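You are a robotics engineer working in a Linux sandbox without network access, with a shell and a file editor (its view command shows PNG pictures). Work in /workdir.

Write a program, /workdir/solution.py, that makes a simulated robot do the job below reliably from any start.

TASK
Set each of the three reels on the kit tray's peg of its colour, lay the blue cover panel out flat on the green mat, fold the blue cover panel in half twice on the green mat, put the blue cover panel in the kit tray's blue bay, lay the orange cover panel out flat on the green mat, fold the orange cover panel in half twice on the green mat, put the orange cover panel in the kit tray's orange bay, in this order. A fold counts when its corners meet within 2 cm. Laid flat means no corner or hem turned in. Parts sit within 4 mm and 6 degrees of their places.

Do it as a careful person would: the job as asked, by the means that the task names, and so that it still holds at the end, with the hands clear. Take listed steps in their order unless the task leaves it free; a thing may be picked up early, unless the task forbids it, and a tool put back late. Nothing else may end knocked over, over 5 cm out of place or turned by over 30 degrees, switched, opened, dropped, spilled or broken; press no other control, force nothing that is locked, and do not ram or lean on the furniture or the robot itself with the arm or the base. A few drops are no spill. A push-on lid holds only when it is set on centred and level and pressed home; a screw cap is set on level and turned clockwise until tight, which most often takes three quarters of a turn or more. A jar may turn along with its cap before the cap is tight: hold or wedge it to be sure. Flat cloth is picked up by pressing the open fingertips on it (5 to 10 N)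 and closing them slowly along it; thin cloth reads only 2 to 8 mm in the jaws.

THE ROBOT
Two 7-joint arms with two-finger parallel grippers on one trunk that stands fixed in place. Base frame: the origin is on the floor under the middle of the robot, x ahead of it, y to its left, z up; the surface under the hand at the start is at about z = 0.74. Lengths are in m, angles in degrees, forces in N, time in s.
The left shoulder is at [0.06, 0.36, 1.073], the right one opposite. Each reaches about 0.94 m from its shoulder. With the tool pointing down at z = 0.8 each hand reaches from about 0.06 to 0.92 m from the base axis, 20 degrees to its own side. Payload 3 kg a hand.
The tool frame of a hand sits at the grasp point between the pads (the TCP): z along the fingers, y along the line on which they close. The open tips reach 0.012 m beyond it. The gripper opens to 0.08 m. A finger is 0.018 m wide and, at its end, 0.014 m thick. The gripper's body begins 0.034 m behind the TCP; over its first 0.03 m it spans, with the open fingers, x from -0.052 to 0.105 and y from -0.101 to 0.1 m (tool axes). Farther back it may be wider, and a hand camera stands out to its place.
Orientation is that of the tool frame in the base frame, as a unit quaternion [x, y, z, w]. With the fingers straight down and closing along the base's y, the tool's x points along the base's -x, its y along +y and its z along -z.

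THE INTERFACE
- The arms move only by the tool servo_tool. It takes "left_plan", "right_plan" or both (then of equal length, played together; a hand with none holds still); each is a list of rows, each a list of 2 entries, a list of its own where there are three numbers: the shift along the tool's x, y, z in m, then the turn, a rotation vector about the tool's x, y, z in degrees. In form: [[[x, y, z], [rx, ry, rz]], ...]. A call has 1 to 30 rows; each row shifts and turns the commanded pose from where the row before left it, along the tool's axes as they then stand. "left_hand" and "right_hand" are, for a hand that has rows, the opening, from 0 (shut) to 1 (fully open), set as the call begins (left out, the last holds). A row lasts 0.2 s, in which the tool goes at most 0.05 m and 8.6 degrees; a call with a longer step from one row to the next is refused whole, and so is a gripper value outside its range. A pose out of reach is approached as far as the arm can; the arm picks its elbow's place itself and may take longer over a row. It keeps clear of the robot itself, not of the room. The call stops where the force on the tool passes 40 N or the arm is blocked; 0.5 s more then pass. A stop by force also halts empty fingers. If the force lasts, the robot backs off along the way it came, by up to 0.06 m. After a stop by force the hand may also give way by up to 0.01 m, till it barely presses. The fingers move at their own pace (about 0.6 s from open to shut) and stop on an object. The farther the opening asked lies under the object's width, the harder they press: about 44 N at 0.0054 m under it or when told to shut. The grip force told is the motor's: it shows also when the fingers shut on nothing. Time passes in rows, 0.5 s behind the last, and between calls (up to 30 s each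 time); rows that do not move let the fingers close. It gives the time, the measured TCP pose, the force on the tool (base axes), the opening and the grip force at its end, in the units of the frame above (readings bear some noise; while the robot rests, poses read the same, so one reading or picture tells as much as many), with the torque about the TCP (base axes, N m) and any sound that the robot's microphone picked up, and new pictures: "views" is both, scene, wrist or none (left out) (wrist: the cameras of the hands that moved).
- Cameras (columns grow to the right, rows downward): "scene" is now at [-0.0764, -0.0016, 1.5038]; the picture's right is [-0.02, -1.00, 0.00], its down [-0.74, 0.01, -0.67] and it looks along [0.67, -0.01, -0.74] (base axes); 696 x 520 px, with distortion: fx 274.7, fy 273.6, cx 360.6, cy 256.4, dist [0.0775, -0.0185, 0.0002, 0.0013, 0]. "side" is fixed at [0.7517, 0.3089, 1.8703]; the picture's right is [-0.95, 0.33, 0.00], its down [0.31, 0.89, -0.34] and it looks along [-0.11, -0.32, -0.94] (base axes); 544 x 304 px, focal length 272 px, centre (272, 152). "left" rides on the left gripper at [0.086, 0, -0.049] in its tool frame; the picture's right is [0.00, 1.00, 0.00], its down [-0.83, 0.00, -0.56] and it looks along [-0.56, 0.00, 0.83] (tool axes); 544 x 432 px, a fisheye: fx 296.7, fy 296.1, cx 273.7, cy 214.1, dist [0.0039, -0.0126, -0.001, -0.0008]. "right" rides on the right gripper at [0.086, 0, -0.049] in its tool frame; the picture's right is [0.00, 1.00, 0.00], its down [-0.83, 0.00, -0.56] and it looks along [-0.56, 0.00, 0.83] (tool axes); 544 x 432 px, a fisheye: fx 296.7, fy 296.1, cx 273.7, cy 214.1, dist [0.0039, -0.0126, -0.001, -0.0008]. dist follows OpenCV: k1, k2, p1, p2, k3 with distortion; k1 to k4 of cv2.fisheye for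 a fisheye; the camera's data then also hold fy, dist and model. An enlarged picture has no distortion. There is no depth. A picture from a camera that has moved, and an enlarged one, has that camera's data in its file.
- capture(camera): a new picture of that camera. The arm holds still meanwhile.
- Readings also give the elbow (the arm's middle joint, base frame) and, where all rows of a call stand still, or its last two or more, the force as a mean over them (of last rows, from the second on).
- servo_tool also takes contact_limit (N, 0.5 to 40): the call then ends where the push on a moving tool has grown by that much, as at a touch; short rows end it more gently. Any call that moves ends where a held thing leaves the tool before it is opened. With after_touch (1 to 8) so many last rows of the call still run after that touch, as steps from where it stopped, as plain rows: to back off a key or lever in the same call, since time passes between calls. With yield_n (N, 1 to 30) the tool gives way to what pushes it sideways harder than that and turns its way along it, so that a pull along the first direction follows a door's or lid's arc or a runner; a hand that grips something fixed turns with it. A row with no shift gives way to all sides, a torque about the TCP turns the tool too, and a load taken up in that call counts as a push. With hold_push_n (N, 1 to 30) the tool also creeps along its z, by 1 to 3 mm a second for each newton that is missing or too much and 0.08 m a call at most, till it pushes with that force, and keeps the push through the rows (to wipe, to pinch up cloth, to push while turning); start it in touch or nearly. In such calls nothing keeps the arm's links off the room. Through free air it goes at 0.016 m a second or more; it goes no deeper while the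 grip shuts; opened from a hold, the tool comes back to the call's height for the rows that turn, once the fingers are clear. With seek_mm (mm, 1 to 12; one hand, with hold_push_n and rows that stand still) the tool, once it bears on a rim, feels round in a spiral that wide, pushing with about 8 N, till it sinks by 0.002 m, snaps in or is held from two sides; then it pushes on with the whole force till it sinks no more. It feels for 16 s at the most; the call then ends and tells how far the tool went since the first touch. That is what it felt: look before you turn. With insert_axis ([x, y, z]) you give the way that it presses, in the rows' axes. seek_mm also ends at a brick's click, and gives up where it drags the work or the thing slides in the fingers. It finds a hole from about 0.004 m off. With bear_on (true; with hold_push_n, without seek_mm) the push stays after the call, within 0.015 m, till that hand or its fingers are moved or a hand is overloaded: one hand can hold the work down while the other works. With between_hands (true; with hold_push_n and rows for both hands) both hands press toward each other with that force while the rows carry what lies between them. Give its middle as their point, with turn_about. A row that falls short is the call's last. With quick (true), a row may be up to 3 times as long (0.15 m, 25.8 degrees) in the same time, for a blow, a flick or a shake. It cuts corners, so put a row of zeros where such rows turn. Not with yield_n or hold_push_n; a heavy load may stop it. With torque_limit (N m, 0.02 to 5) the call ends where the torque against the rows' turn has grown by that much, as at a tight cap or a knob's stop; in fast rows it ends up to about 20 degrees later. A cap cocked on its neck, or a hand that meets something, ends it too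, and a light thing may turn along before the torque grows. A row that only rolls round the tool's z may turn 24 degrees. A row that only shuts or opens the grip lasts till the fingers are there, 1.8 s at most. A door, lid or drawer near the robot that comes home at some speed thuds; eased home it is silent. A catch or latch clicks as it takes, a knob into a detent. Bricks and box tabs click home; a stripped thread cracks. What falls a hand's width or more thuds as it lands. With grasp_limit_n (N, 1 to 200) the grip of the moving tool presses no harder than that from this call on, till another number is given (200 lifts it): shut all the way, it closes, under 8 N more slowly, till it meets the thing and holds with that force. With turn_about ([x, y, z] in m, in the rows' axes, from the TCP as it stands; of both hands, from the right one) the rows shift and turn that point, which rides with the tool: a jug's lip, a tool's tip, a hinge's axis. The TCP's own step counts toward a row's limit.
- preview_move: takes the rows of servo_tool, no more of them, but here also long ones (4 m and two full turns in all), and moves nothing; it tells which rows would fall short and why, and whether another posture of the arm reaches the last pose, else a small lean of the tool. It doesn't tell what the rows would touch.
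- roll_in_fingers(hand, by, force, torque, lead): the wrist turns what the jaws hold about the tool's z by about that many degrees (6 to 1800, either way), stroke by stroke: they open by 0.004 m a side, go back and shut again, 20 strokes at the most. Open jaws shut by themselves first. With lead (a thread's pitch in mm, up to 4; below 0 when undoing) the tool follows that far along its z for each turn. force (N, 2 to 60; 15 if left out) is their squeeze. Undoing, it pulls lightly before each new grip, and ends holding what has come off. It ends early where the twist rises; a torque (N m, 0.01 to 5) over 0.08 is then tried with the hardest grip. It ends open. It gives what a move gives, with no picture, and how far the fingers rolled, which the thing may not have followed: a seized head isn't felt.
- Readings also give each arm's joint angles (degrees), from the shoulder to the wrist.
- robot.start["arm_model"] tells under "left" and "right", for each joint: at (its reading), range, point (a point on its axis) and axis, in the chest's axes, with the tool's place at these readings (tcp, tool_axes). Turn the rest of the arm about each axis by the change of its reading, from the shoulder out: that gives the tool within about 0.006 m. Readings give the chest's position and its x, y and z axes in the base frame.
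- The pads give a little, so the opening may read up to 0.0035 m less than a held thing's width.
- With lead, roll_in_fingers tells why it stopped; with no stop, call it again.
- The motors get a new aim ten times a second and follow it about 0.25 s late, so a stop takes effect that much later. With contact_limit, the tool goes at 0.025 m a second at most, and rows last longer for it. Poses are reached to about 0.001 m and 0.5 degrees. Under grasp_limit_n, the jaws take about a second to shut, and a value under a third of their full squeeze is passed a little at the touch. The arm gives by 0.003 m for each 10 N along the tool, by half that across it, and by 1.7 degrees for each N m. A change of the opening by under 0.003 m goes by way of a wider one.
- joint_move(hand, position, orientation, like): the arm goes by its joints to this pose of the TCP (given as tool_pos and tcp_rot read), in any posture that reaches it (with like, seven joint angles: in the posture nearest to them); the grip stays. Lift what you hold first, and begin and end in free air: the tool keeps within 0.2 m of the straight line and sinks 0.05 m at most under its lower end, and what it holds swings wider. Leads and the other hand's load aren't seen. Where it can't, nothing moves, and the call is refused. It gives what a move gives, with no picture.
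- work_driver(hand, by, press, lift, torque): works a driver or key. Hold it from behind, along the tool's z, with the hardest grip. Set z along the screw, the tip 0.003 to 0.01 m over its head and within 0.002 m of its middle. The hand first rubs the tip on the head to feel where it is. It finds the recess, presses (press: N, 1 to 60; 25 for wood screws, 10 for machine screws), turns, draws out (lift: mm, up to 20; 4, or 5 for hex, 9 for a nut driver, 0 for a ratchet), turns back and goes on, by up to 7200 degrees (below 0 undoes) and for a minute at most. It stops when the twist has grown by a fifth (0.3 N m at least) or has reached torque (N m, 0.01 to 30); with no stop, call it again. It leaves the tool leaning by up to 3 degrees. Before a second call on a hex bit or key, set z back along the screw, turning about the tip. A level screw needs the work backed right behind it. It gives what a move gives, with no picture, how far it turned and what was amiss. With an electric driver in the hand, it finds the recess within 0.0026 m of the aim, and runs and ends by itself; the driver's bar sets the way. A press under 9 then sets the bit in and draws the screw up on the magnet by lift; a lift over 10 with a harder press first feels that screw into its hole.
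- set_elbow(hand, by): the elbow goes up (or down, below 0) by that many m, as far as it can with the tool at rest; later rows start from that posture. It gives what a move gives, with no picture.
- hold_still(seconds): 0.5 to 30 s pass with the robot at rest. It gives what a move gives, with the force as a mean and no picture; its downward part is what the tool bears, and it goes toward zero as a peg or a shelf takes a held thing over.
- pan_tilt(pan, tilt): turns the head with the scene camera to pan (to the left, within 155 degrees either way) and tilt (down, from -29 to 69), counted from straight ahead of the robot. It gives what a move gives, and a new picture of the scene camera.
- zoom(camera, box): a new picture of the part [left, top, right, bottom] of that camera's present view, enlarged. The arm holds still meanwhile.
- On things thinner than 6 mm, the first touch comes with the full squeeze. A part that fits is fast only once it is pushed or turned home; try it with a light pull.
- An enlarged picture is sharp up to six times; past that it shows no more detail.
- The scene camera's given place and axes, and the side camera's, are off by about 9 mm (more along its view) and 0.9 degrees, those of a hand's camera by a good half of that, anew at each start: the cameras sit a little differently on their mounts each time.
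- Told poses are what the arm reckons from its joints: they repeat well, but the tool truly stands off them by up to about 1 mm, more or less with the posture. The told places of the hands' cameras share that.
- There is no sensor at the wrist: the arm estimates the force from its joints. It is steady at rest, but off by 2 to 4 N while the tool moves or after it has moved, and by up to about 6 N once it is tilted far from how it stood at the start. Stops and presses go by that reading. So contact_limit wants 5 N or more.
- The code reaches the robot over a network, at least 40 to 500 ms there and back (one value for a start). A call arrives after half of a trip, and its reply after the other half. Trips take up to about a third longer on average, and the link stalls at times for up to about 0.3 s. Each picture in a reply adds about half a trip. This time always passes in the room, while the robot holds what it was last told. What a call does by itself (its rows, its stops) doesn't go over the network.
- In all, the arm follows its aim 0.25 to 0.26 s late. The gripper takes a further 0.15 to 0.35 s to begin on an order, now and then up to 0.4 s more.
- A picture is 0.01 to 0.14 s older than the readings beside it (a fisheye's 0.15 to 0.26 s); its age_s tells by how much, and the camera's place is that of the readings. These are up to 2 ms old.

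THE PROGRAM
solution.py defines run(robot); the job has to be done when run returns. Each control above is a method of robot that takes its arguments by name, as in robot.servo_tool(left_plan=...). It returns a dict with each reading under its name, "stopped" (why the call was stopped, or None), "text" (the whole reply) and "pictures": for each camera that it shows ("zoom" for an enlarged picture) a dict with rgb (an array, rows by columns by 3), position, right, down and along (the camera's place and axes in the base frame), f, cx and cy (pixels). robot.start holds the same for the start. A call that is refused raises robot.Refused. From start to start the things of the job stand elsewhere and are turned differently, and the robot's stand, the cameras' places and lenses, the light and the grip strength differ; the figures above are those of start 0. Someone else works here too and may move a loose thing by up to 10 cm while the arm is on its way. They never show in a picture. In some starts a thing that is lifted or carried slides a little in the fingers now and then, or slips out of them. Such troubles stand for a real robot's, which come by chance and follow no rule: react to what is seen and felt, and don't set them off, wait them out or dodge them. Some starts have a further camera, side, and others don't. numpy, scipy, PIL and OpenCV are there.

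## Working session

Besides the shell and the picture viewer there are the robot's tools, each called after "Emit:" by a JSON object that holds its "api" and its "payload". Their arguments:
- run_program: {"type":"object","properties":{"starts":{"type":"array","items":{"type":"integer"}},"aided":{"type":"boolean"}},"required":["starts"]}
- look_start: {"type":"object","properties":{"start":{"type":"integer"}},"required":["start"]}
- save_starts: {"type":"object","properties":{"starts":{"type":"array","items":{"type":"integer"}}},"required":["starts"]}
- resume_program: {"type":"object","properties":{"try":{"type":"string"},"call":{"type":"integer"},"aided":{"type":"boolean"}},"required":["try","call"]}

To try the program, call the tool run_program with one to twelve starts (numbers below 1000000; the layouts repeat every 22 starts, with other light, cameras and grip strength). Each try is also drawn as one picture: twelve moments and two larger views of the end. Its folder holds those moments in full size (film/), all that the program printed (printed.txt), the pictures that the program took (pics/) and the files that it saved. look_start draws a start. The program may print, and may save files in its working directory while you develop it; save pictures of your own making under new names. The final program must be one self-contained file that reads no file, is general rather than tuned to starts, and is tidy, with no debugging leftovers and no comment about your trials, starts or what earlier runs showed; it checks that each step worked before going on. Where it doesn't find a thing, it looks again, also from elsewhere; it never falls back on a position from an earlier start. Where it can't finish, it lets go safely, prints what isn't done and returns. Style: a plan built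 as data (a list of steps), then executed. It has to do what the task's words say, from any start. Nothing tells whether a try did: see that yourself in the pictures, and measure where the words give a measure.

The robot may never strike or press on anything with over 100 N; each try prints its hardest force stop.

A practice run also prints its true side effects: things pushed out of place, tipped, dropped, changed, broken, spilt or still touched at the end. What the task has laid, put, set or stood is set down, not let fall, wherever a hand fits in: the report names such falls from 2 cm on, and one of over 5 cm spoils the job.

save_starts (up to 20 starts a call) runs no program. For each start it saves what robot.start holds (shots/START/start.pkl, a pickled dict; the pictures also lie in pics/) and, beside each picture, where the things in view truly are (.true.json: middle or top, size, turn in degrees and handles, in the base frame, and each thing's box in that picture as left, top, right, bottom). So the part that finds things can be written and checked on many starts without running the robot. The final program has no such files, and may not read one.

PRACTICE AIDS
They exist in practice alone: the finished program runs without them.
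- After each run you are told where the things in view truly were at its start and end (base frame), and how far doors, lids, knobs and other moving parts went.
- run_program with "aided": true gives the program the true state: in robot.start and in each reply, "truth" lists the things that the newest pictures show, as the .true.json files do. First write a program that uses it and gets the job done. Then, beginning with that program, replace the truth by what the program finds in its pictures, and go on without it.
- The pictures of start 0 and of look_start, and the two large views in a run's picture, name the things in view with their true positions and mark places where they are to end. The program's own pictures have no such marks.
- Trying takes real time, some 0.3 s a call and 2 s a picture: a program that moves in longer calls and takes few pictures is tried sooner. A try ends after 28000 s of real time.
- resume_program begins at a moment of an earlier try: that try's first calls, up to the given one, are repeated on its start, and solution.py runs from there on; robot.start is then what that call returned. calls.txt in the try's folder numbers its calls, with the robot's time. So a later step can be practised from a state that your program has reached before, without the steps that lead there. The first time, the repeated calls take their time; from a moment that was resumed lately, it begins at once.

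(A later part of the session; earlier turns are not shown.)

```bash
cd /workdir; ls src dev; wc -l src/*.py; cat src/a_base.py
```

```text
dev:
build.sh
cal.pkl
cam.py
crop.py
d1.py
d2.py
data.py
e1.py
e10.py
e11.py
e12.py
e13.py
e14.py
e15.py
e16.py
e2.py
e3.py
e4.py
e5.py
e6.py
e7.py
e8.py
e9.py
hook.py
ik.py
last.sh
lib0.py
lib1.py
m_a.png
m_b.png
mkres.py
mock.py
mode.py
mont.py
num.py
pv.py
quick.py
rb.sh
res.py
s.png
sheet.py
sol.py
src_v1
src_v2
src_v3
src_v4
src_v5
src_v6
summ.py
t1.py
t10.py
t11.py
t12.py
t13.py
t14.py
t15.py
t16.py
t17.py
t18.py
t2.py
t3.py
t4.py
t9.py
ta.sh
tab.py
tt.sh
var.py
x1.py
x2.py
x3.py
x4.py
x5.py
x6.py
x7.py
y1.py
y2.py
y3.py
y4.py
y5.py
y6.py
y7.py
y8.py
y9.py
z1.py
z2.py

src:
a_base.py
b_eyes.py
c_find.py
d_bench.py
e_reels.py
f_tray.py
g_cloth.py
z_plan.py
  264 src/a_base.py
  165 src/b_eyes.py
  159 src/c_find.py
   87 src/d_bench.py
  162 src/e_reels.py
  142 src/f_tray.py
  294 src/g_cloth.py
   37 src/z_plan.py
 1310 total
"""Kit job: three reels onto their pegs, two cover panels folded twice and put into their bays."""
import itertools
import math

import cv2
import numpy as np
from scipy.optimize import least_squares
from scipy.spatial.transform import Rotation

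# Sizes of the furniture, the parts and the robot (m).
TABLE_Z, MAT_Z = 0.740, 0.742
MAT_HALF = np.array([0.160, 0.195])
MAT_LINES = np.linspace(-0.148, 0.148, 7), np.linspace(-0.183, 0.183, 8)
TABLE_FROM_MAT = np.array([[-0.19, -0.60], [0.51, 0.58]])
PANEL = np.array([0.28, 0.34])
PANEL_AT = np.array([-0.012, -0.006])  # where on the mat a panel is laid out
LAYER = 0.0009
PACKET = 0.145  # from the second crease of a folded panel to its open edges
SPAN, SPLAY = 0.131, -13  # how close the hands can work side by side, and the pitch that this takes
TRAY_HALF = np.array([0.118, 0.206])
BAY_Z, STRIP_Z, PEG_Z = 0.744, 0.766, 0.810
BAY_AT = {'blue': -0.1155, 'orange': 0.1155}
BAY_MARK_HALF = np.array([0.088, 0.0665])
PEG_AT = {'blue': -0.0785, 'black': 0.0, 'orange': 0.0785}
REELS = {'orange': (0.018, 0.050), 'blue': (0.018, 0.050), 'black': (0.025, 0.034)}  # radius, height
HANDS = ('left', 'right')
SIDE = {'left': 1, 'right': -1}
SHOULDER = {hand: np.array([0.06, 0.36 * SIDE[hand]]) for hand in HANDS}
REACH = 0.77  # from the shoulder, with the tool upright near the table
TIP = 0.0124  # height of the TCP when the fingertips touch a surface
GIVE = 0.0003  # how far the arm gives along the tool for each newton
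CAMERA = np.array([0.086, 0, -0.049])
HAND_BOXES = np.array([[[-0.010, -0.060, -0.3], [0.010, 0.060, 0.012]], [[-0.052, -0.101, -0.3], [0.105, 0.101, -0.034]]])
DOWN = Rotation.from_quat([0, 1, 0, 0])
REST = [[0, 0, 0], [0, 0, 0]]
SQUARE = np.array([[-1, -1], [1, -1], [1, 1], [-1, 1]])  # near right, far right, far left, near left

# The outer fingertip's way at an edge that it turns up: inward and upward from the edge (m), and the hand's lean.
PEEL_SINGLE = [(-0.007, 0, 2), (0.002, 0, 2), (0.004, 0.004, 2), (0.008, 0.011, 2), (0.015, 0.018, 2), (0.019, 0.005, 2)]
TUNE = dict(depth=0.030, pin=8, pitch=8, jaws=0.039, over=0.012, lean=19, deep=0.017, inset=0.0175, end=0.012, step=0.012, clamp=0.010, swing=0.28, advance=0.004)


class Trouble(Exception):
    """A step did not go as it should."""


def length(v):
    return float(np.linalg.norm(v))


def unit(v):
    return np.asarray(v, float) / length(v)


def heading(v):
    return math.degrees(math.atan2(v[1], v[0]))


def towards(degrees):
    return np.array([math.cos(math.radians(degrees)), math.sin(math.radians(degrees))])


def turned(points, degrees):
    return np.asarray(points, float) @ np.array([towards(degrees), towards(degrees + 90)])


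def wrap(degrees, middle=0.0, period=360.0):
    return (degrees - middle + period / 2) % period - period / 2 + middle


def ring(radius, count=12):
    return radius * np.array([towards(360 * i / count) for i in range(count)])


def at_height(xy, z):
    xy = np.asarray(xy, float)
    return np.concatenate([xy, np.broadcast_to(z, xy.shape[:-1])[..., None]], -1)


def pose(xy, z, yaw=0.0, pitch=0.0, roll=0.0):
    """Tool pointing down. At yaw 0 the camera is on the robot's side and the jaws close along y;
    a positive pitch swings the fingers to the camera's side."""
    return np.array([xy[0], xy[1], z, yaw, pitch, roll], float)


def raised(q, dz, shift=(0, 0)):
    return q + [*shift, dz, 0, 0, 0]


def attitude(q):
    return Rotation.from_euler('z', q[3], degrees=True) * DOWN * Rotation.from_euler('YX', q[4:], degrees=True)


def tip_height(pitch):
    """Height of the TCP when the tips of the pitched fingers touch a surface."""
    return TIP * math.cos(math.radians(pitch)) + 0.009 * abs(math.sin(math.radians(pitch)))


def reach(hand, xy):
    return length(np.asarray(xy)[:2] - SHOULDER[hand])


def wrist(q):
    return (q[:3] - attitude(q).apply((0, 0, 0.19)))[:2]


def easy_yaw(hand, xy):
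    """The yaw in the middle of the wrist's range, which spans 164 degrees to either side."""
    return heading(np.asarray(xy)[:2] - SHOULDER[hand]) - 45 * SIDE[hand]


def twist(hand, q):
    return abs(wrap(q[3] - easy_yaw(hand, q)))


def clearance(q, points):
    """How far the open hand stays from these points on its way down to a pose."""
    local = attitude(q).inv().apply(points - q[:3])
    return min(np.maximum(low - local, local - high).max(1).min() for low, high in HAND_BOXES)


def linkage(model, joints):
    """Place and axes of the tool, and place of the elbow, at these joint angles, relative to the chest."""
    turns = Rotation.from_rotvec(np.radians(joints - model['at'])[:, None] * model['axis']).as_matrix()
    axes, shift, points = np.eye(3), np.zeros(3), []
    for turn, point in zip(turns, model['point']):
        points.append(axes @ point + shift)
        axes = axes @ turn
        shift = points[-1] - axes @ point
    return axes @ model['tcp'] + shift, axes @ np.transpose(model['tool_axes']), points[3]


class Arms:
    """Moves the two hands through poses given in the base frame."""

    def __init__(self, robot):
        self.robot = robot
        self.state = dict(robot.start)
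        self.middle = 0.0

    def call(self, control, **arguments):
        try:
            reply = getattr(self.robot, control)(**arguments)
        except self.robot.Refused as refusal:
            raise Trouble(f'{control} was refused: {refusal}') from refusal
        self.state.update(reply)
        return reply

    def at(self, hand):
        place, turn = self.state[hand + '_tool_pos'], Rotation.from_quat(self.state[hand + '_tcp_rot'])
        yaw = wrap(heading(turn.as_matrix()[:2, 1]) - 90, easy_yaw(hand, place))
        tilt = (attitude(pose(place, 0, yaw)).inv() * turn).as_euler('YXZ', degrees=True)
        return np.array([*place, yaw, *tilt[:2]])

    def width(self, hand):
        return self.state[hand + '_gripper_width']

    def push(self, hand):
        return self.state[hand + '_ft_force'][2]

    def play(self, ways, rest=0, jaws=None, **options):
        """One row from each pose of a hand's way to the next. Tells why it stopped, if it did."""
        rows = {}
        for hand, way in ways.items():
            rows[hand] = []
            for a, b in zip(way[:-1], way[1:]):
                back = attitude(a).inv()
                rows[hand].append([back.apply(b[:3] - a[:3]).tolist(),
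                                   (back * attitude(b)).as_rotvec(degrees=True).tolist()])
            rows[hand] += [REST] * rest
            if jaws is not None:
                options[hand + '_hand'] = float(np.clip(jaws / 0.08, 0, 1))
        for first in range(0, max(map(len, rows.values())), 30):
            reply = self.call('servo_tool', **{hand + '_plan': r[first:first + 30] for hand, r in rows.items()}, **options)
            if reply['stopped']:
                return reply['stopped']
        return None

    def glide(self, goals, step=0.045, turn=8.0, **options):
        """Goes through each hand's list of poses in straight lines, the hands in step."""
        ways = {hand: [self.at(hand)] for hand in goals}
        for leg in zip(*goals.values()):
            leg = [pose(q, q[2], wrap(q[3], easy_yaw(hand, q)), *q[4:]) for hand, q in zip(goals, leg)]
            shifts = [goal - way[-1] for goal, way in zip(leg, ways.values())]
            count = max(max(length(d[:3]) / step, length(d[3:]) / turn) for d in shifts)
            for goal, way in zip(leg, ways.values()):
                way.extend(np.linspace(way[-1], goal, max(1, math.ceil(count - 1e-6)) + 1)[1:])
        return self.play(ways, **options)

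    def move(self, goals, **options):
        """A glide that has to arrive."""
        stopped = self.glide(goals, **options)
        if stopped:
            raise Trouble('a move was ' + stopped)
        for hand, way in goals.items():
            if length(self.at(hand)[:3] - way[-1][:3]) > 0.012:
                raise Trouble(f'the {hand} hand fell short of {np.round(way[-1], 3)}')

    def go(self, hand, *way, **options):
        self.move({hand: way}, **options)

    def feel(self, hand, goal):
        """Down to a pose, slowly. Tells whether something firm stopped the hand before it."""
        for _ in range(4):
            before = self.at(hand)[2]
            if not self.glide({hand: [goal]}, contact_limit=6) or self.at(hand)[2] < goal[2] + 0.002:
                return False
            if self.push(hand) > 5 or before - self.at(hand)[2] < 0.002:
                break
        return True

    def wait(self, hands, rows=1, **options):
        return self.play({hand: [] for hand in hands}, rest=rows, **options)

    def lift(self, hands, z, **options):
        """Straight up to that height, unless the hand is higher already."""
        goals = {hand: [raised(self.at(hand), z - self.at(hand)[2])] for hand in hands if self.at(hand)[2] < z - 0.005}
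        if goals:
            self.glide(goals, **options)

    def posture(self, hand, q, swing):
        """Joint angles for a pose, with the elbow swung outward by that much, but never close to the room's wall."""
        model, chest, wanted = self.robot.start['arm_model'][hand], self.state['chest position'], attitude(q).as_matrix()
        low, high = np.transpose(model['range'])
        low[1] = 0 if swing > 0.08 else low[1]
        bearing = heading(wrist(q) - SHOULDER[hand])

        def misfit(joints):
            place, axes, elbow = linkage(model, joints)
            outward = SIDE[hand] * turned(elbow[:2] - SHOULDER[hand], -bearing)[1]
            return np.concatenate([300 * (place + chest - q[:3]), 40 * (axes - wanted).ravel(),
                                   0.2 * np.maximum(0, np.maximum(low + 8 - joints, joints - high + 8)),
                                   [0.002 * joints[2], 15 * (outward - swing), 100 * max(0, self.middle - 0.485 - elbow[1])]])

        out = -SIDE[hand] * bearing
        roll = out + SIDE[hand] * wrap(q[3], easy_yaw(hand, q))
        guess = [out - 50, 40, 60, 135, -80, 40, roll + 30] if swing > 0.08 else [out, 10, 0, 115, 0, 55, roll]
        return least_squares(misfit, np.clip(guess, low + 1, high - 1), bounds=(low, high), max_nfev=40).x

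    def travel(self, goals, jaws=None, elbows_out=False):
        """Empty hands, above everything on the table, by their joints. Near the shoulder an upright elbow leaves
        the wrist almost straight, where it chatters on contact and cannot tilt freely: then the elbows go out."""
        self.lift(goals, 0.86)
        if jaws is not None and any(abs(self.width(hand) - jaws) > 0.003 for hand in goals):
            self.wait(goals, 1, jaws=jaws)
        for hand, q in sorted(goals.items(), key=lambda goal: length(self.at(goal[0])[:3] - goal[1][:3])):
            like = self.posture(hand, q, elbows_out * np.interp(reach(hand, q), [0.47, 0.53, 0.62], [TUNE['swing'], 0.21, 0]))
            try:
                stopped = self.call('joint_move', hand=hand, position=q[:3].tolist(), like=like.tolist(),
                                    orientation=attitude(q).as_quat().tolist())['stopped']
            except Trouble:
                stopped = True
            if stopped:
                self.go(hand, q)

    def park(self, hands=HANDS):
        """Clear of the table, of the other arm and of the head camera's view."""
        goals = {'left': pose((0.48, self.middle + 0.55), 1.15, -45), 'right': pose((0.53, self.middle - 0.32), 1.17, 70)}
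        self.travel({hand: goals[hand] for hand in hands if length(self.at(hand)[:3] - goals[hand][:3]) > 0.05})

    def alone(self, hand, q, jaws=None, elbows_out=False):
        """One hand travels once the other is out of the way."""
        self.park([other for other in HANDS if other != hand])
        self.travel({hand: q}, jaws, elbows_out)
```

```bash
cd /workdir; cat src/g_cloth.py src/z_plan.py
```

```text
def see_panel(bench, colour, whole_table=True, hint=0.0):
    """The panel's outline by the head camera: anywhere left of the tray, or more exactly on the mat."""
    low, high = (bench.mat - (0.25, 0.24), bench.table[1]) if whole_table else (bench.mat - 0.22, bench.mat + 0.22)
    sheet = find_sheet(bench.eyes.head(low, high), colour, low, high, hint)
    if sheet is None:
        raise Trouble(f'the {colour} panel is not to be seen')
    return sheet.by_three_corners() if whole_table else sheet


def see_from_above(bench, colour, xy, hint):
    """The outline of a folded panel, free of the error that its thickness causes in a slanting view."""
    yaw = wrap(hint + 90, easy_yaw('right', xy), 180)
    xy = SHOULDER['right'] + unit(xy - SHOULDER['right']) * min(reach('right', xy), 0.7)
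    sheet = find_sheet(bench.eyes.above('right', xy, 0.28, yaw), colour, xy - 0.24, xy + 0.24, hint, MAT_Z + 0.003)
    if sheet is None:
        raise Trouble(f'the {colour} panel is not to be seen')
    return sheet


def sink(arms, depths, rows):
    return arms.play({hand: np.linspace(arms.at(hand), raised(arms.at(hand), -depth), rows + 1) for hand, depth in depths.items()}, rest=2)


def press(arms, touches, jaws, force):
    """Sets the open fingertips down in the poses where they just touch, and loads them with that force."""
    arms.move({hand: [raised(q, 0.05), raised(q, 0.02)] for hand, q in touches.items()}, jaws=jaws)
    for _ in range(6):
        arms.move({hand: [raised(q, 0.007), raised(q, 0.002)] for hand, q in touches.items()})
        stopped = sink(arms, {hand: arms.at(hand)[2] - q[2] + force * GIVE for hand, q in touches.items()}, 5)
        for _ in range(2):
            if not stopped and any(abs(arms.push(hand) - force) > 2.8 for hand in touches):
                stopped = sink(arms, {hand: np.clip((force - arms.push(hand)) * GIVE, -0.001, 0.002) for hand in touches}, 2)
        if not stopped:
            return
    raise Trouble('the fingertips do not come to rest on the cloth')


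def slide(bench, sheet, goal, turn, beyond=0.0):
    """Presses two fingertips on a flat panel, as far ahead as can be, and draws it along. Tells whether there was a way."""
    arms, shift, things = bench.arms, goal - sheet.middle, bench.obstacles()
    ahead = heading(shift)
    follow = lambda xy: np.array([sheet.middle + s * shift + turned(xy - sheet.middle, s * turn) for s in np.linspace(0, 1, 9)])
    options = []
    for x, y, yaw in itertools.product(np.arange(-0.15, 0.151, 0.01), np.arange(-0.15, 0.151, 0.01), (0, 90)):
        spot = sheet.middle + turned((x, y), sheet.yaw)
        off = turned(spot - sheet.middle, -ahead) - (min(0.17, 0.06 + 2 * length(shift)), 0)
        options.append((length(off * (1, 2)) + 0.03 * abs(towards(sheet.yaw + yaw + 90) @ towards(ahead)), spot, sheet.yaw + yaw))
    best = (np.inf, None, None)
    for cost, spot, yaw in sorted(options, key=lambda option: option[0]):
        if cost > best[0]:
            break
        tips = [spot + side * 0.047 * towards(yaw + 90) for side in (1, -1)]
        tracks = np.concatenate([follow(tip) for tip in tips])
        level = bench.on_mat(tracks)
        if (level.min() < 0.011 and level.max() > -0.011 or tracks[:, 0].min() < max(beyond, bench.table[0, 0] + 0.02)
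                or min(map(sheet.inside, tips)) < 0.015):
            continue
        for hand, half, pitch in itertools.product(HANDS, (0, 180), (0, 20)):
            z = bench.floor(tips[0]) + tip_height(pitch) + LAYER
            way = [pose(xy, z, yaw + half + turn * i / 8, pitch) for i, xy in enumerate(follow(spot))]
            reaches = [reach(hand, wrist(q)) for q in way[::4]]
            outward = level.min() > 0 and reaches[-1] > reaches[0]
            extra = max(0, 0.56 - min(reaches)) * (3 if outward else 0.3) + twist(hand, way[4]) / 1e4 + pitch / 500
            if (cost + extra < best[0] and max(reaches) < REACH and max(twist(hand, q) for q in way) < 140
                    and min(clearance(q, things) for q in way) > 0.008):
                best = cost + extra, hand, way
    _, hand, way = best
    if hand is None:
        return False
    arms.alone(hand, raised(way[0], 0.105), jaws=0.08, elbows_out=True)
    press(arms, {hand: way[0]}, 0.08, 6)
    arms.glide({hand: [pose(way[-1], arms.at(hand)[2], *way[-1][3:])]}, step=0.012, turn=3, hold_push_n=7)
    arms.park([hand])
    return True


def bring(bench, sheet, goal, turn=None, beyond=0.0):
    """Slides the panel to that place, or as much of the way as the hands can. Unless a turn is given, it ends square to the mat."""
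    if turn is None:
        across, along = np.linalg.norm(np.diff(sheet.corners[:3], axis=0), axis=1)
        turn = wrap(-sheet.yaw + 90 * (across > along + 0.03), 0, 180)
    if not any(slide(bench, sheet, sheet.middle + share * (goal - sheet.middle), share * turn, beyond) for share in (1, 0.7, 0.4)):
        raise Trouble('there is no way to slide the panel')


def pinch(bench, touches, jaws=0.055, force=8):
    """Gathers a pleat of one layer between the fingertips."""
    arms = bench.arms
    press(arms, touches, jaws, force)
    bench.picked.update(touches)
    arms.wait(touches, 1, jaws=0, grasp_limit_n=1.5 * force)
    arms.wait(touches, 2, jaws=0, grasp_limit_n=200)
    if not all(0.0008 < arms.width(hand) < 0.016 for hand in touches):
        raise Trouble('the fingers did not get hold of the cloth')


def draw_onto_mat(bench, sheet):
    """Turns up the middle of the edge that lies along the mat, and draws the panel over the mat's rim by it."""
    arms = bench.arms
    edge = sheet.edge(sheet.middle, -90)
    hand = 'right' if reach('right', edge) < REACH else 'left'
    hold = Hold(edge, sheet.yaw + 90, sheet.yaw, 0, TABLE_Z)
    peel(bench, {hand: hold}, PEEL_SINGLE, 0.044)
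    end = Hold(bench.mat - (0, PANEL[1] / 2 + 0.006), 90, 0, 0)
    arms.go(hand, hold.pose(0.024, 0.016), hold.pose(-0.07, 0.016), step=0.01)
    arms.go(hand, end.pose(0.07, 0.015), end.pose(0.02, 0.006, 10), step=0.02)
    arms.wait([hand], 1, jaws=0.008)
    bench.picked.clear()
    arms.go(hand, end.pose(0.012, 0.010, 5), end.pose(-0.003, 0.02), step=0.008, jaws=0.035)
    arms.park()


def set_aside(bench, colour):
    """Slides a panel off the other one and away. If its near corner lies on the mat, it stays there, to lead it back over the rim."""
    for _ in range(3):
        sheet = see_panel(bench, colour)
        if (sheet.rim - bench.mat)[:, 0].min() > 0.127:
            return
        turn = np.clip(sheet.yaw, -12, -6) - sheet.yaw
        corner = bench.mat + (0.141, 0.155 if bench.on_mat(sheet.corners[0]) > 0.004 else 0.23)
        bring(bench, sheet, corner + turned(sheet.middle - sheet.corners[0], turn), turn, bench.mat[0] + 0.10)


def lay_flat(bench, colour):
    """Draws the panel from its place on the table onto the mat, till it lies there open and square.
    Its leading edge would tuck under at the mat's rim, so it is lifted over unless it lies on the mat already."""
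    mat = bench.mat
    bench.arms.park()
    if colour == 'blue':
        set_aside(bench, 'orange')
    for _ in range(10):
        sheet = see_panel(bench, colour)
        x, y = sheet.middle - mat
        if bench.on_mat(sheet.rim).min() > -0.016:
            if not see_panel(bench, colour, whole_table=False).is_flat():
                raise Trouble(f'the {colour} panel does not lie open')
            return
        if bench.on_mat(sheet.rim).max() < 0.004 or (sheet.corners[1] - mat)[1] > MAT_HALF[1] + 0.0025:
            if abs(x) < 0.03 and bench.on_mat(sheet.rim).max() < -0.016:
                draw_onto_mat(bench, sheet)
            else:
                bring(bench, sheet, mat + (0, 0.405))
        elif abs(x - PANEL_AT[0]) < 0.04 and y < 0.335:
            bring(bench, sheet, mat + PANEL_AT)
        else:
            bring(bench, sheet, mat + (PANEL_AT[0] - 0.008, min(y, 0.315)))
    raise Trouble(f'the {colour} panel does not come onto the mat')


def fold_once(bench, colour):
    """Lifts the panel by both ends of its middle line and lays it down doubled: the crease to the right,
    and the near hem, with both its layers, a little over the table's edge."""
    arms = bench.arms
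    arms.park()
    sheet = see_panel(bench, colour, whole_table=False)
    if sheet.area < 0.93 * PANEL.prod():
        raise Trouble(f'the {colour} panel does not lie open')
    recess = sheet.local(sheet.corners[[0, 3]])[:, 0] - sheet.local(sheet.edge(sheet.middle, sheet.yaw + 180))[0]
    aims = np.array([-0.001, 0.001]) - 0.001 * np.sign(recess.mean())
    near, far = (sheet.edge(sheet.middle + aim * towards(sheet.yaw + 90), sheet.yaw + way) - TUNE['inset'] * towards(sheet.yaw + way)
                 for way, aim in zip((180, 0), aims))
    middle, half, line = (near + far) / 2, length(far - near) / 2, heading(far - near)

    def hands(xy, z, yaw):
        return {hand: pose(xy - SIDE[hand] * half * towards(yaw), z, yaw + 180, SIDE[hand] * TUNE['pitch']) for hand in HANDS}

    arms.travel(hands(middle, 0.87, line), jaws=TUNE['jaws'], elbows_out=True)
    pinch(bench, hands(middle, MAT_Z + LAYER + tip_height(TUNE['pitch']), line), TUNE['jaws'])
    slant = float(np.clip(heading((PANEL[1] / 2, recess.max() + 0.002)), 0, 6))
    end = np.array([bench.table[0, 0] - TUNE['over'] + TUNE['inset'] + half, bench.handy - PANEL[1] / 4])
    stages = [hands(middle, 0.80, line)] + [hands(end + y * towards(slant + 90), z, slant) for y, z in
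                                            ((0.07, 0.915), (0.21, 0.92), (0.17, 0.885), (0.04, 0.78), (0, 0.765))]
    arms.move({hand: [stage[hand] for stage in stages] for hand in HANDS}, step=0.025)
    bench.let_go(HANDS, jaws=0.06)
    arms.park()
    bench.cloth = see_from_above(bench, colour, end + (0, PANEL[1] / 4), 0)
    if not 0.45 < bench.cloth.area / PANEL.prod() < 0.56:
        raise Trouble('the first fold is poor')


def peel(bench, holds, way, jaws):
    """One finger of each hand pushes the edge up and over, with all its layers; then the other finger shuts on it."""
    arms = bench.arms
    poses = lambda spot, gap: {hand: hold.pose(*spot, gap) for hand, hold in holds.items()}
    touches = poses(way[0], jaws)
    arms.park([hand for hand in HANDS if hand not in holds])
    arms.travel({hand: raised(q, 0.11) for hand, q in touches.items()}, jaws=jaws, elbows_out=True)
    press(arms, touches, jaws, 4)
    sunk = {hand: arms.at(hand)[2] - q[2] for hand, q in touches.items()}
    for spot in way[1:]:
        arms.glide({hand: [raised(q, sunk[hand] * (spot[1] == 0))] for hand, q in poses(spot, jaws).items()}, step=0.004, turn=4)
    shut_on(bench, holds, way[-1], jaws)


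def shut_on(bench, holds, spot, jaws):
    """The inner finger of each hand shuts on the outer one, which stays where it is."""
    arms = bench.arms
    poses = lambda gap: {hand: hold.pose(*spot, gap) for hand, hold in holds.items()}
    bench.picked.update(poses(0))
    for gap in jaws * np.array([0.75, 0.5, 0.25, 0]):
        arms.play({hand: [poses(gap + jaws / 4)[hand], q] for hand, q in poses(gap).items()}, rest=1, jaws=gap, grasp_limit_n=200)
    arms.wait(holds, 2, jaws=0)
    if not all(0.0008 < arms.width(hand) < 0.008 for hand in holds):
        raise Trouble('the fingers did not get hold of the cloth')


def take_hem(bench, holds, overhangs):
    """One finger of each hand goes under the hem that hangs over the table's edge and lifts it into the jaws."""
    arms, lean, deep = bench.arms, TUNE['lean'], TUNE['deep']
    ways = {}
    for hand, hold in holds.items():
        touch = min(-0.004, (deep - 0.003) * math.tan(math.radians(lean)) - overhangs[hand])
        spots = [(touch - 0.016, 0.03), (touch - 0.016, -deep), (touch, -deep), (min(-0.004, touch + 0.005), -0.010),
                 (-0.003, -0.002), (TUNE['clamp'] / 2 - 0.001, 0.005), (TUNE['clamp'], 0.010)]
        ways[hand] = [hold.pose(*spot, lean, 0.08) for spot in spots]
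    arms.travel({hand: raised(hold.pose(0.03, 0.10, 10, 0.08), 0, (0, 0.05 * SIDE[hand])) for hand, hold in holds.items()},
                jaws=0.08, elbows_out=True)
    arms.move({hand: way[:2] for hand, way in ways.items()}, step=0.025, rest=1)
    arms.move({hand: way[2:] for hand, way in ways.items()}, step=0.005, rest=1)
    shut_on(bench, holds, (TUNE['clamp'], 0.010, lean), 0.08)


def fold_again(bench, colour):
    """Takes the doubled panel's near hem in both hands and lays it over onto the far one."""
    arms, sheet, rim = bench.arms, bench.cloth, bench.table[0, 0]
    far, near = sheet.corners[2:]
    along = unit(far - near)
    holds = side_by_side(np.array([rim, near[1] - 0.021 - SPAN / 2]), 0, TABLE_Z)
    hems = {hand: sheet.edge(hold.edge + (0.05, 0), 180) for hand, hold in holds.items()}
    take_hem(bench, holds, {hand: rim - hem[0] for hand, hem in hems.items()})
    ends = {}
    for hand, hem in hems.items():
        mirrored = ((near + far - 2 * hem) @ along) * along
        across = sheet.edge(hem + 0.2 * along, heading(along)) - hem
        ends[hand] = (mirrored + across) / 2 - (2 * (rim - hem[0]) + TUNE['end']) * along

    def both(*stages, **options):
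        arms.move({hand: [hold.pose(share * ends[hand][0] + ahead, up, lean, aside=ends[hand][1] * min(1, share + ahead / 0.25))
                          for share, ahead, up, lean in stages] for hand, hold in holds.items()}, rest=1, **options)

    for stages in ([(0, 0.030, 0.040, 15), (0, 0.082, 0.090, 5)], [(0.5, 0, 0.126, 0)], [(1, -0.078, 0.084, -5)], [(1, -0.025, 0.036, -12)],
                   [(1, -0.008, 0.017, -16), (1, 0, 0.010, -18)]):
        both(*stages, step=TUNE['step'])
    both((1, 0, 0.010, -18), jaws=0.008)
    both((1, 0.004, 0.014, -12), (1, 0.018, 0.027, -5), step=0.008, jaws=0.035)
    bench.picked.clear()
    both((1, 0.018, 0.06, 0), (0.5, 0, 0.13, 0))
    bench.cloth = see_from_above(bench, colour, far + turned((-0.07, -0.085), sheet.yaw), 0)
    if not 0.21 < bench.cloth.area / PANEL.prod() < 0.3:
        raise Trouble('the second fold is poor')


def scoop(bench, holds):
    """One fingertip of each hand pins the folded panel behind its crease; the other rolls the crease up against it."""
    arms, depth = bench.arms, TUNE['depth']
    gaps = np.linspace(depth + 0.008, 0.010, 9)
    at = lambda hand, up, gap: holds[hand].pose(depth - gap, up, 0, gap)
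    touches = {hand: at(hand, 0.003, gaps[0]) for hand in HANDS}
    arms.travel({hand: raised(q, 0.11, (0, 0.05 * SIDE[hand])) for hand, q in touches.items()}, jaws=gaps[0])
    press(arms, touches, gaps[0], TUNE['pin'])
    bench.picked.update(touches)
    sunk = {hand: arms.at(hand)[2] - q[2] + 0.003 for hand, q in touches.items()}
    for wide, gap in zip(gaps[:-1], gaps[1:]):
        arms.play({hand: [at(hand, sunk[hand], wide), at(hand, sunk[hand], gap)] for hand in HANDS}, jaws=gap, grasp_limit_n=200)
    arms.play({hand: [at(hand, sunk[hand], 0.010), at(hand, sunk[hand], 0.010 - 2 * TUNE['advance'])] for hand in HANDS}, rest=3, jaws=0)
    if not all(0.0012 < arms.width(hand) < 0.02 for hand in HANDS):
        raise Trouble('the fingers did not get hold of the cloth')


def stow(bench, colour):
    """Takes the folded panel by its second crease in both hands and trails it across its bay, from the pegs outward,
    far enough to draw all its layers straight."""
    arms = bench.arms
    packet = see_from_above(bench, colour, bench.cloth.middle, 0)
    left, right = (packet.edge(packet.middle + side * SPAN / 2 * towards(packet.yaw + 90), packet.yaw + 180) for side in (1, -1))
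    pick, drop = side_by_side((left + right) / 2, heading(left - right) - 90), bay_holds(bench, bench.tray, colour)
    end = TUNE['depth'] + 0.008

    def both(holds, *spots, **options):
        arms.move({hand: [hold.pose(*spot) for spot in spots] for hand, hold in holds.items()}, **options)

    arms.park(['right'])
    scoop(bench, pick)
    both(pick, (TUNE['depth'] + 0.002, 0.03), (0.055, 0.098), (0.08, 0.165), (0.08, 0.22), step=0.025)
    both(drop, (0.145, 0.22), step=0.025, rest=2)
    both(drop, (0.150, 0.141), (0.178, 0.138), (0.172, 0.124), (0.145, 0.104), (0.08, 0.048), (end + 0.012, 0.014), (end, 0.007), step=0.015, rest=1)
    both(drop, (end - 0.005, 0.007), jaws=0.014)
    bench.picked.clear()
    both(drop, (end - 0.007, 0.010), jaws=0.024)
    both(drop, (end - 0.007, 0.04), step=0.01)
    bench.stowed.add(colour)
    bench.cloth = see_from_above(bench, colour, bench.tray.place((0, BAY_AT[colour])), bench.tray.yaw + 90)


def make_plan():
    """The job as a list of steps: what is to be done, by which function, with which arguments."""
    plan = [('find the mat', Bench.find_mat, ())]
    plan += [(f'set reel {number} of {len(REELS)} on its peg', set_reel, ()) for number in range(1, len(REELS) + 1)]
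    for colour in ('blue', 'orange'):
        plan += [(f'make room for the {colour} panel', clear_mat, (colour,)),
                 (f'lay the {colour} panel out flat on the mat', lay_flat, (colour,)),
                 (f'fold the {colour} panel in half', fold_once, (colour,)),
                 (f'fold the {colour} panel in half again', fold_again, (colour,)),
                 (f'bring the {colour} bay within reach', draw_tray_near, (colour,)),
                 (f'put the {colour} panel in its bay', stow, (colour,))]
    return plan + [('put the tray back', return_tray, ())]


def carry_out(bench, name, action, arguments, attempts=6):
    for _ in range(attempts):
        try:
            action(bench, *arguments)
            return True
        except Trouble as trouble:
            print(f'{name}: {trouble}')
            bench.recover()
    return False


def run(robot):
    bench = Bench(robot)
    plan = make_plan()
    for number, step in enumerate(plan):
        if not carry_out(bench, *step):
            print('Not done:', '; '.join(name for name, _, _ in plan[number:]))
            break
    else:
        print('The job is done.')
    carry_out(bench, 'clear the hands', lambda b: b.arms.park(), (), 2)
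```

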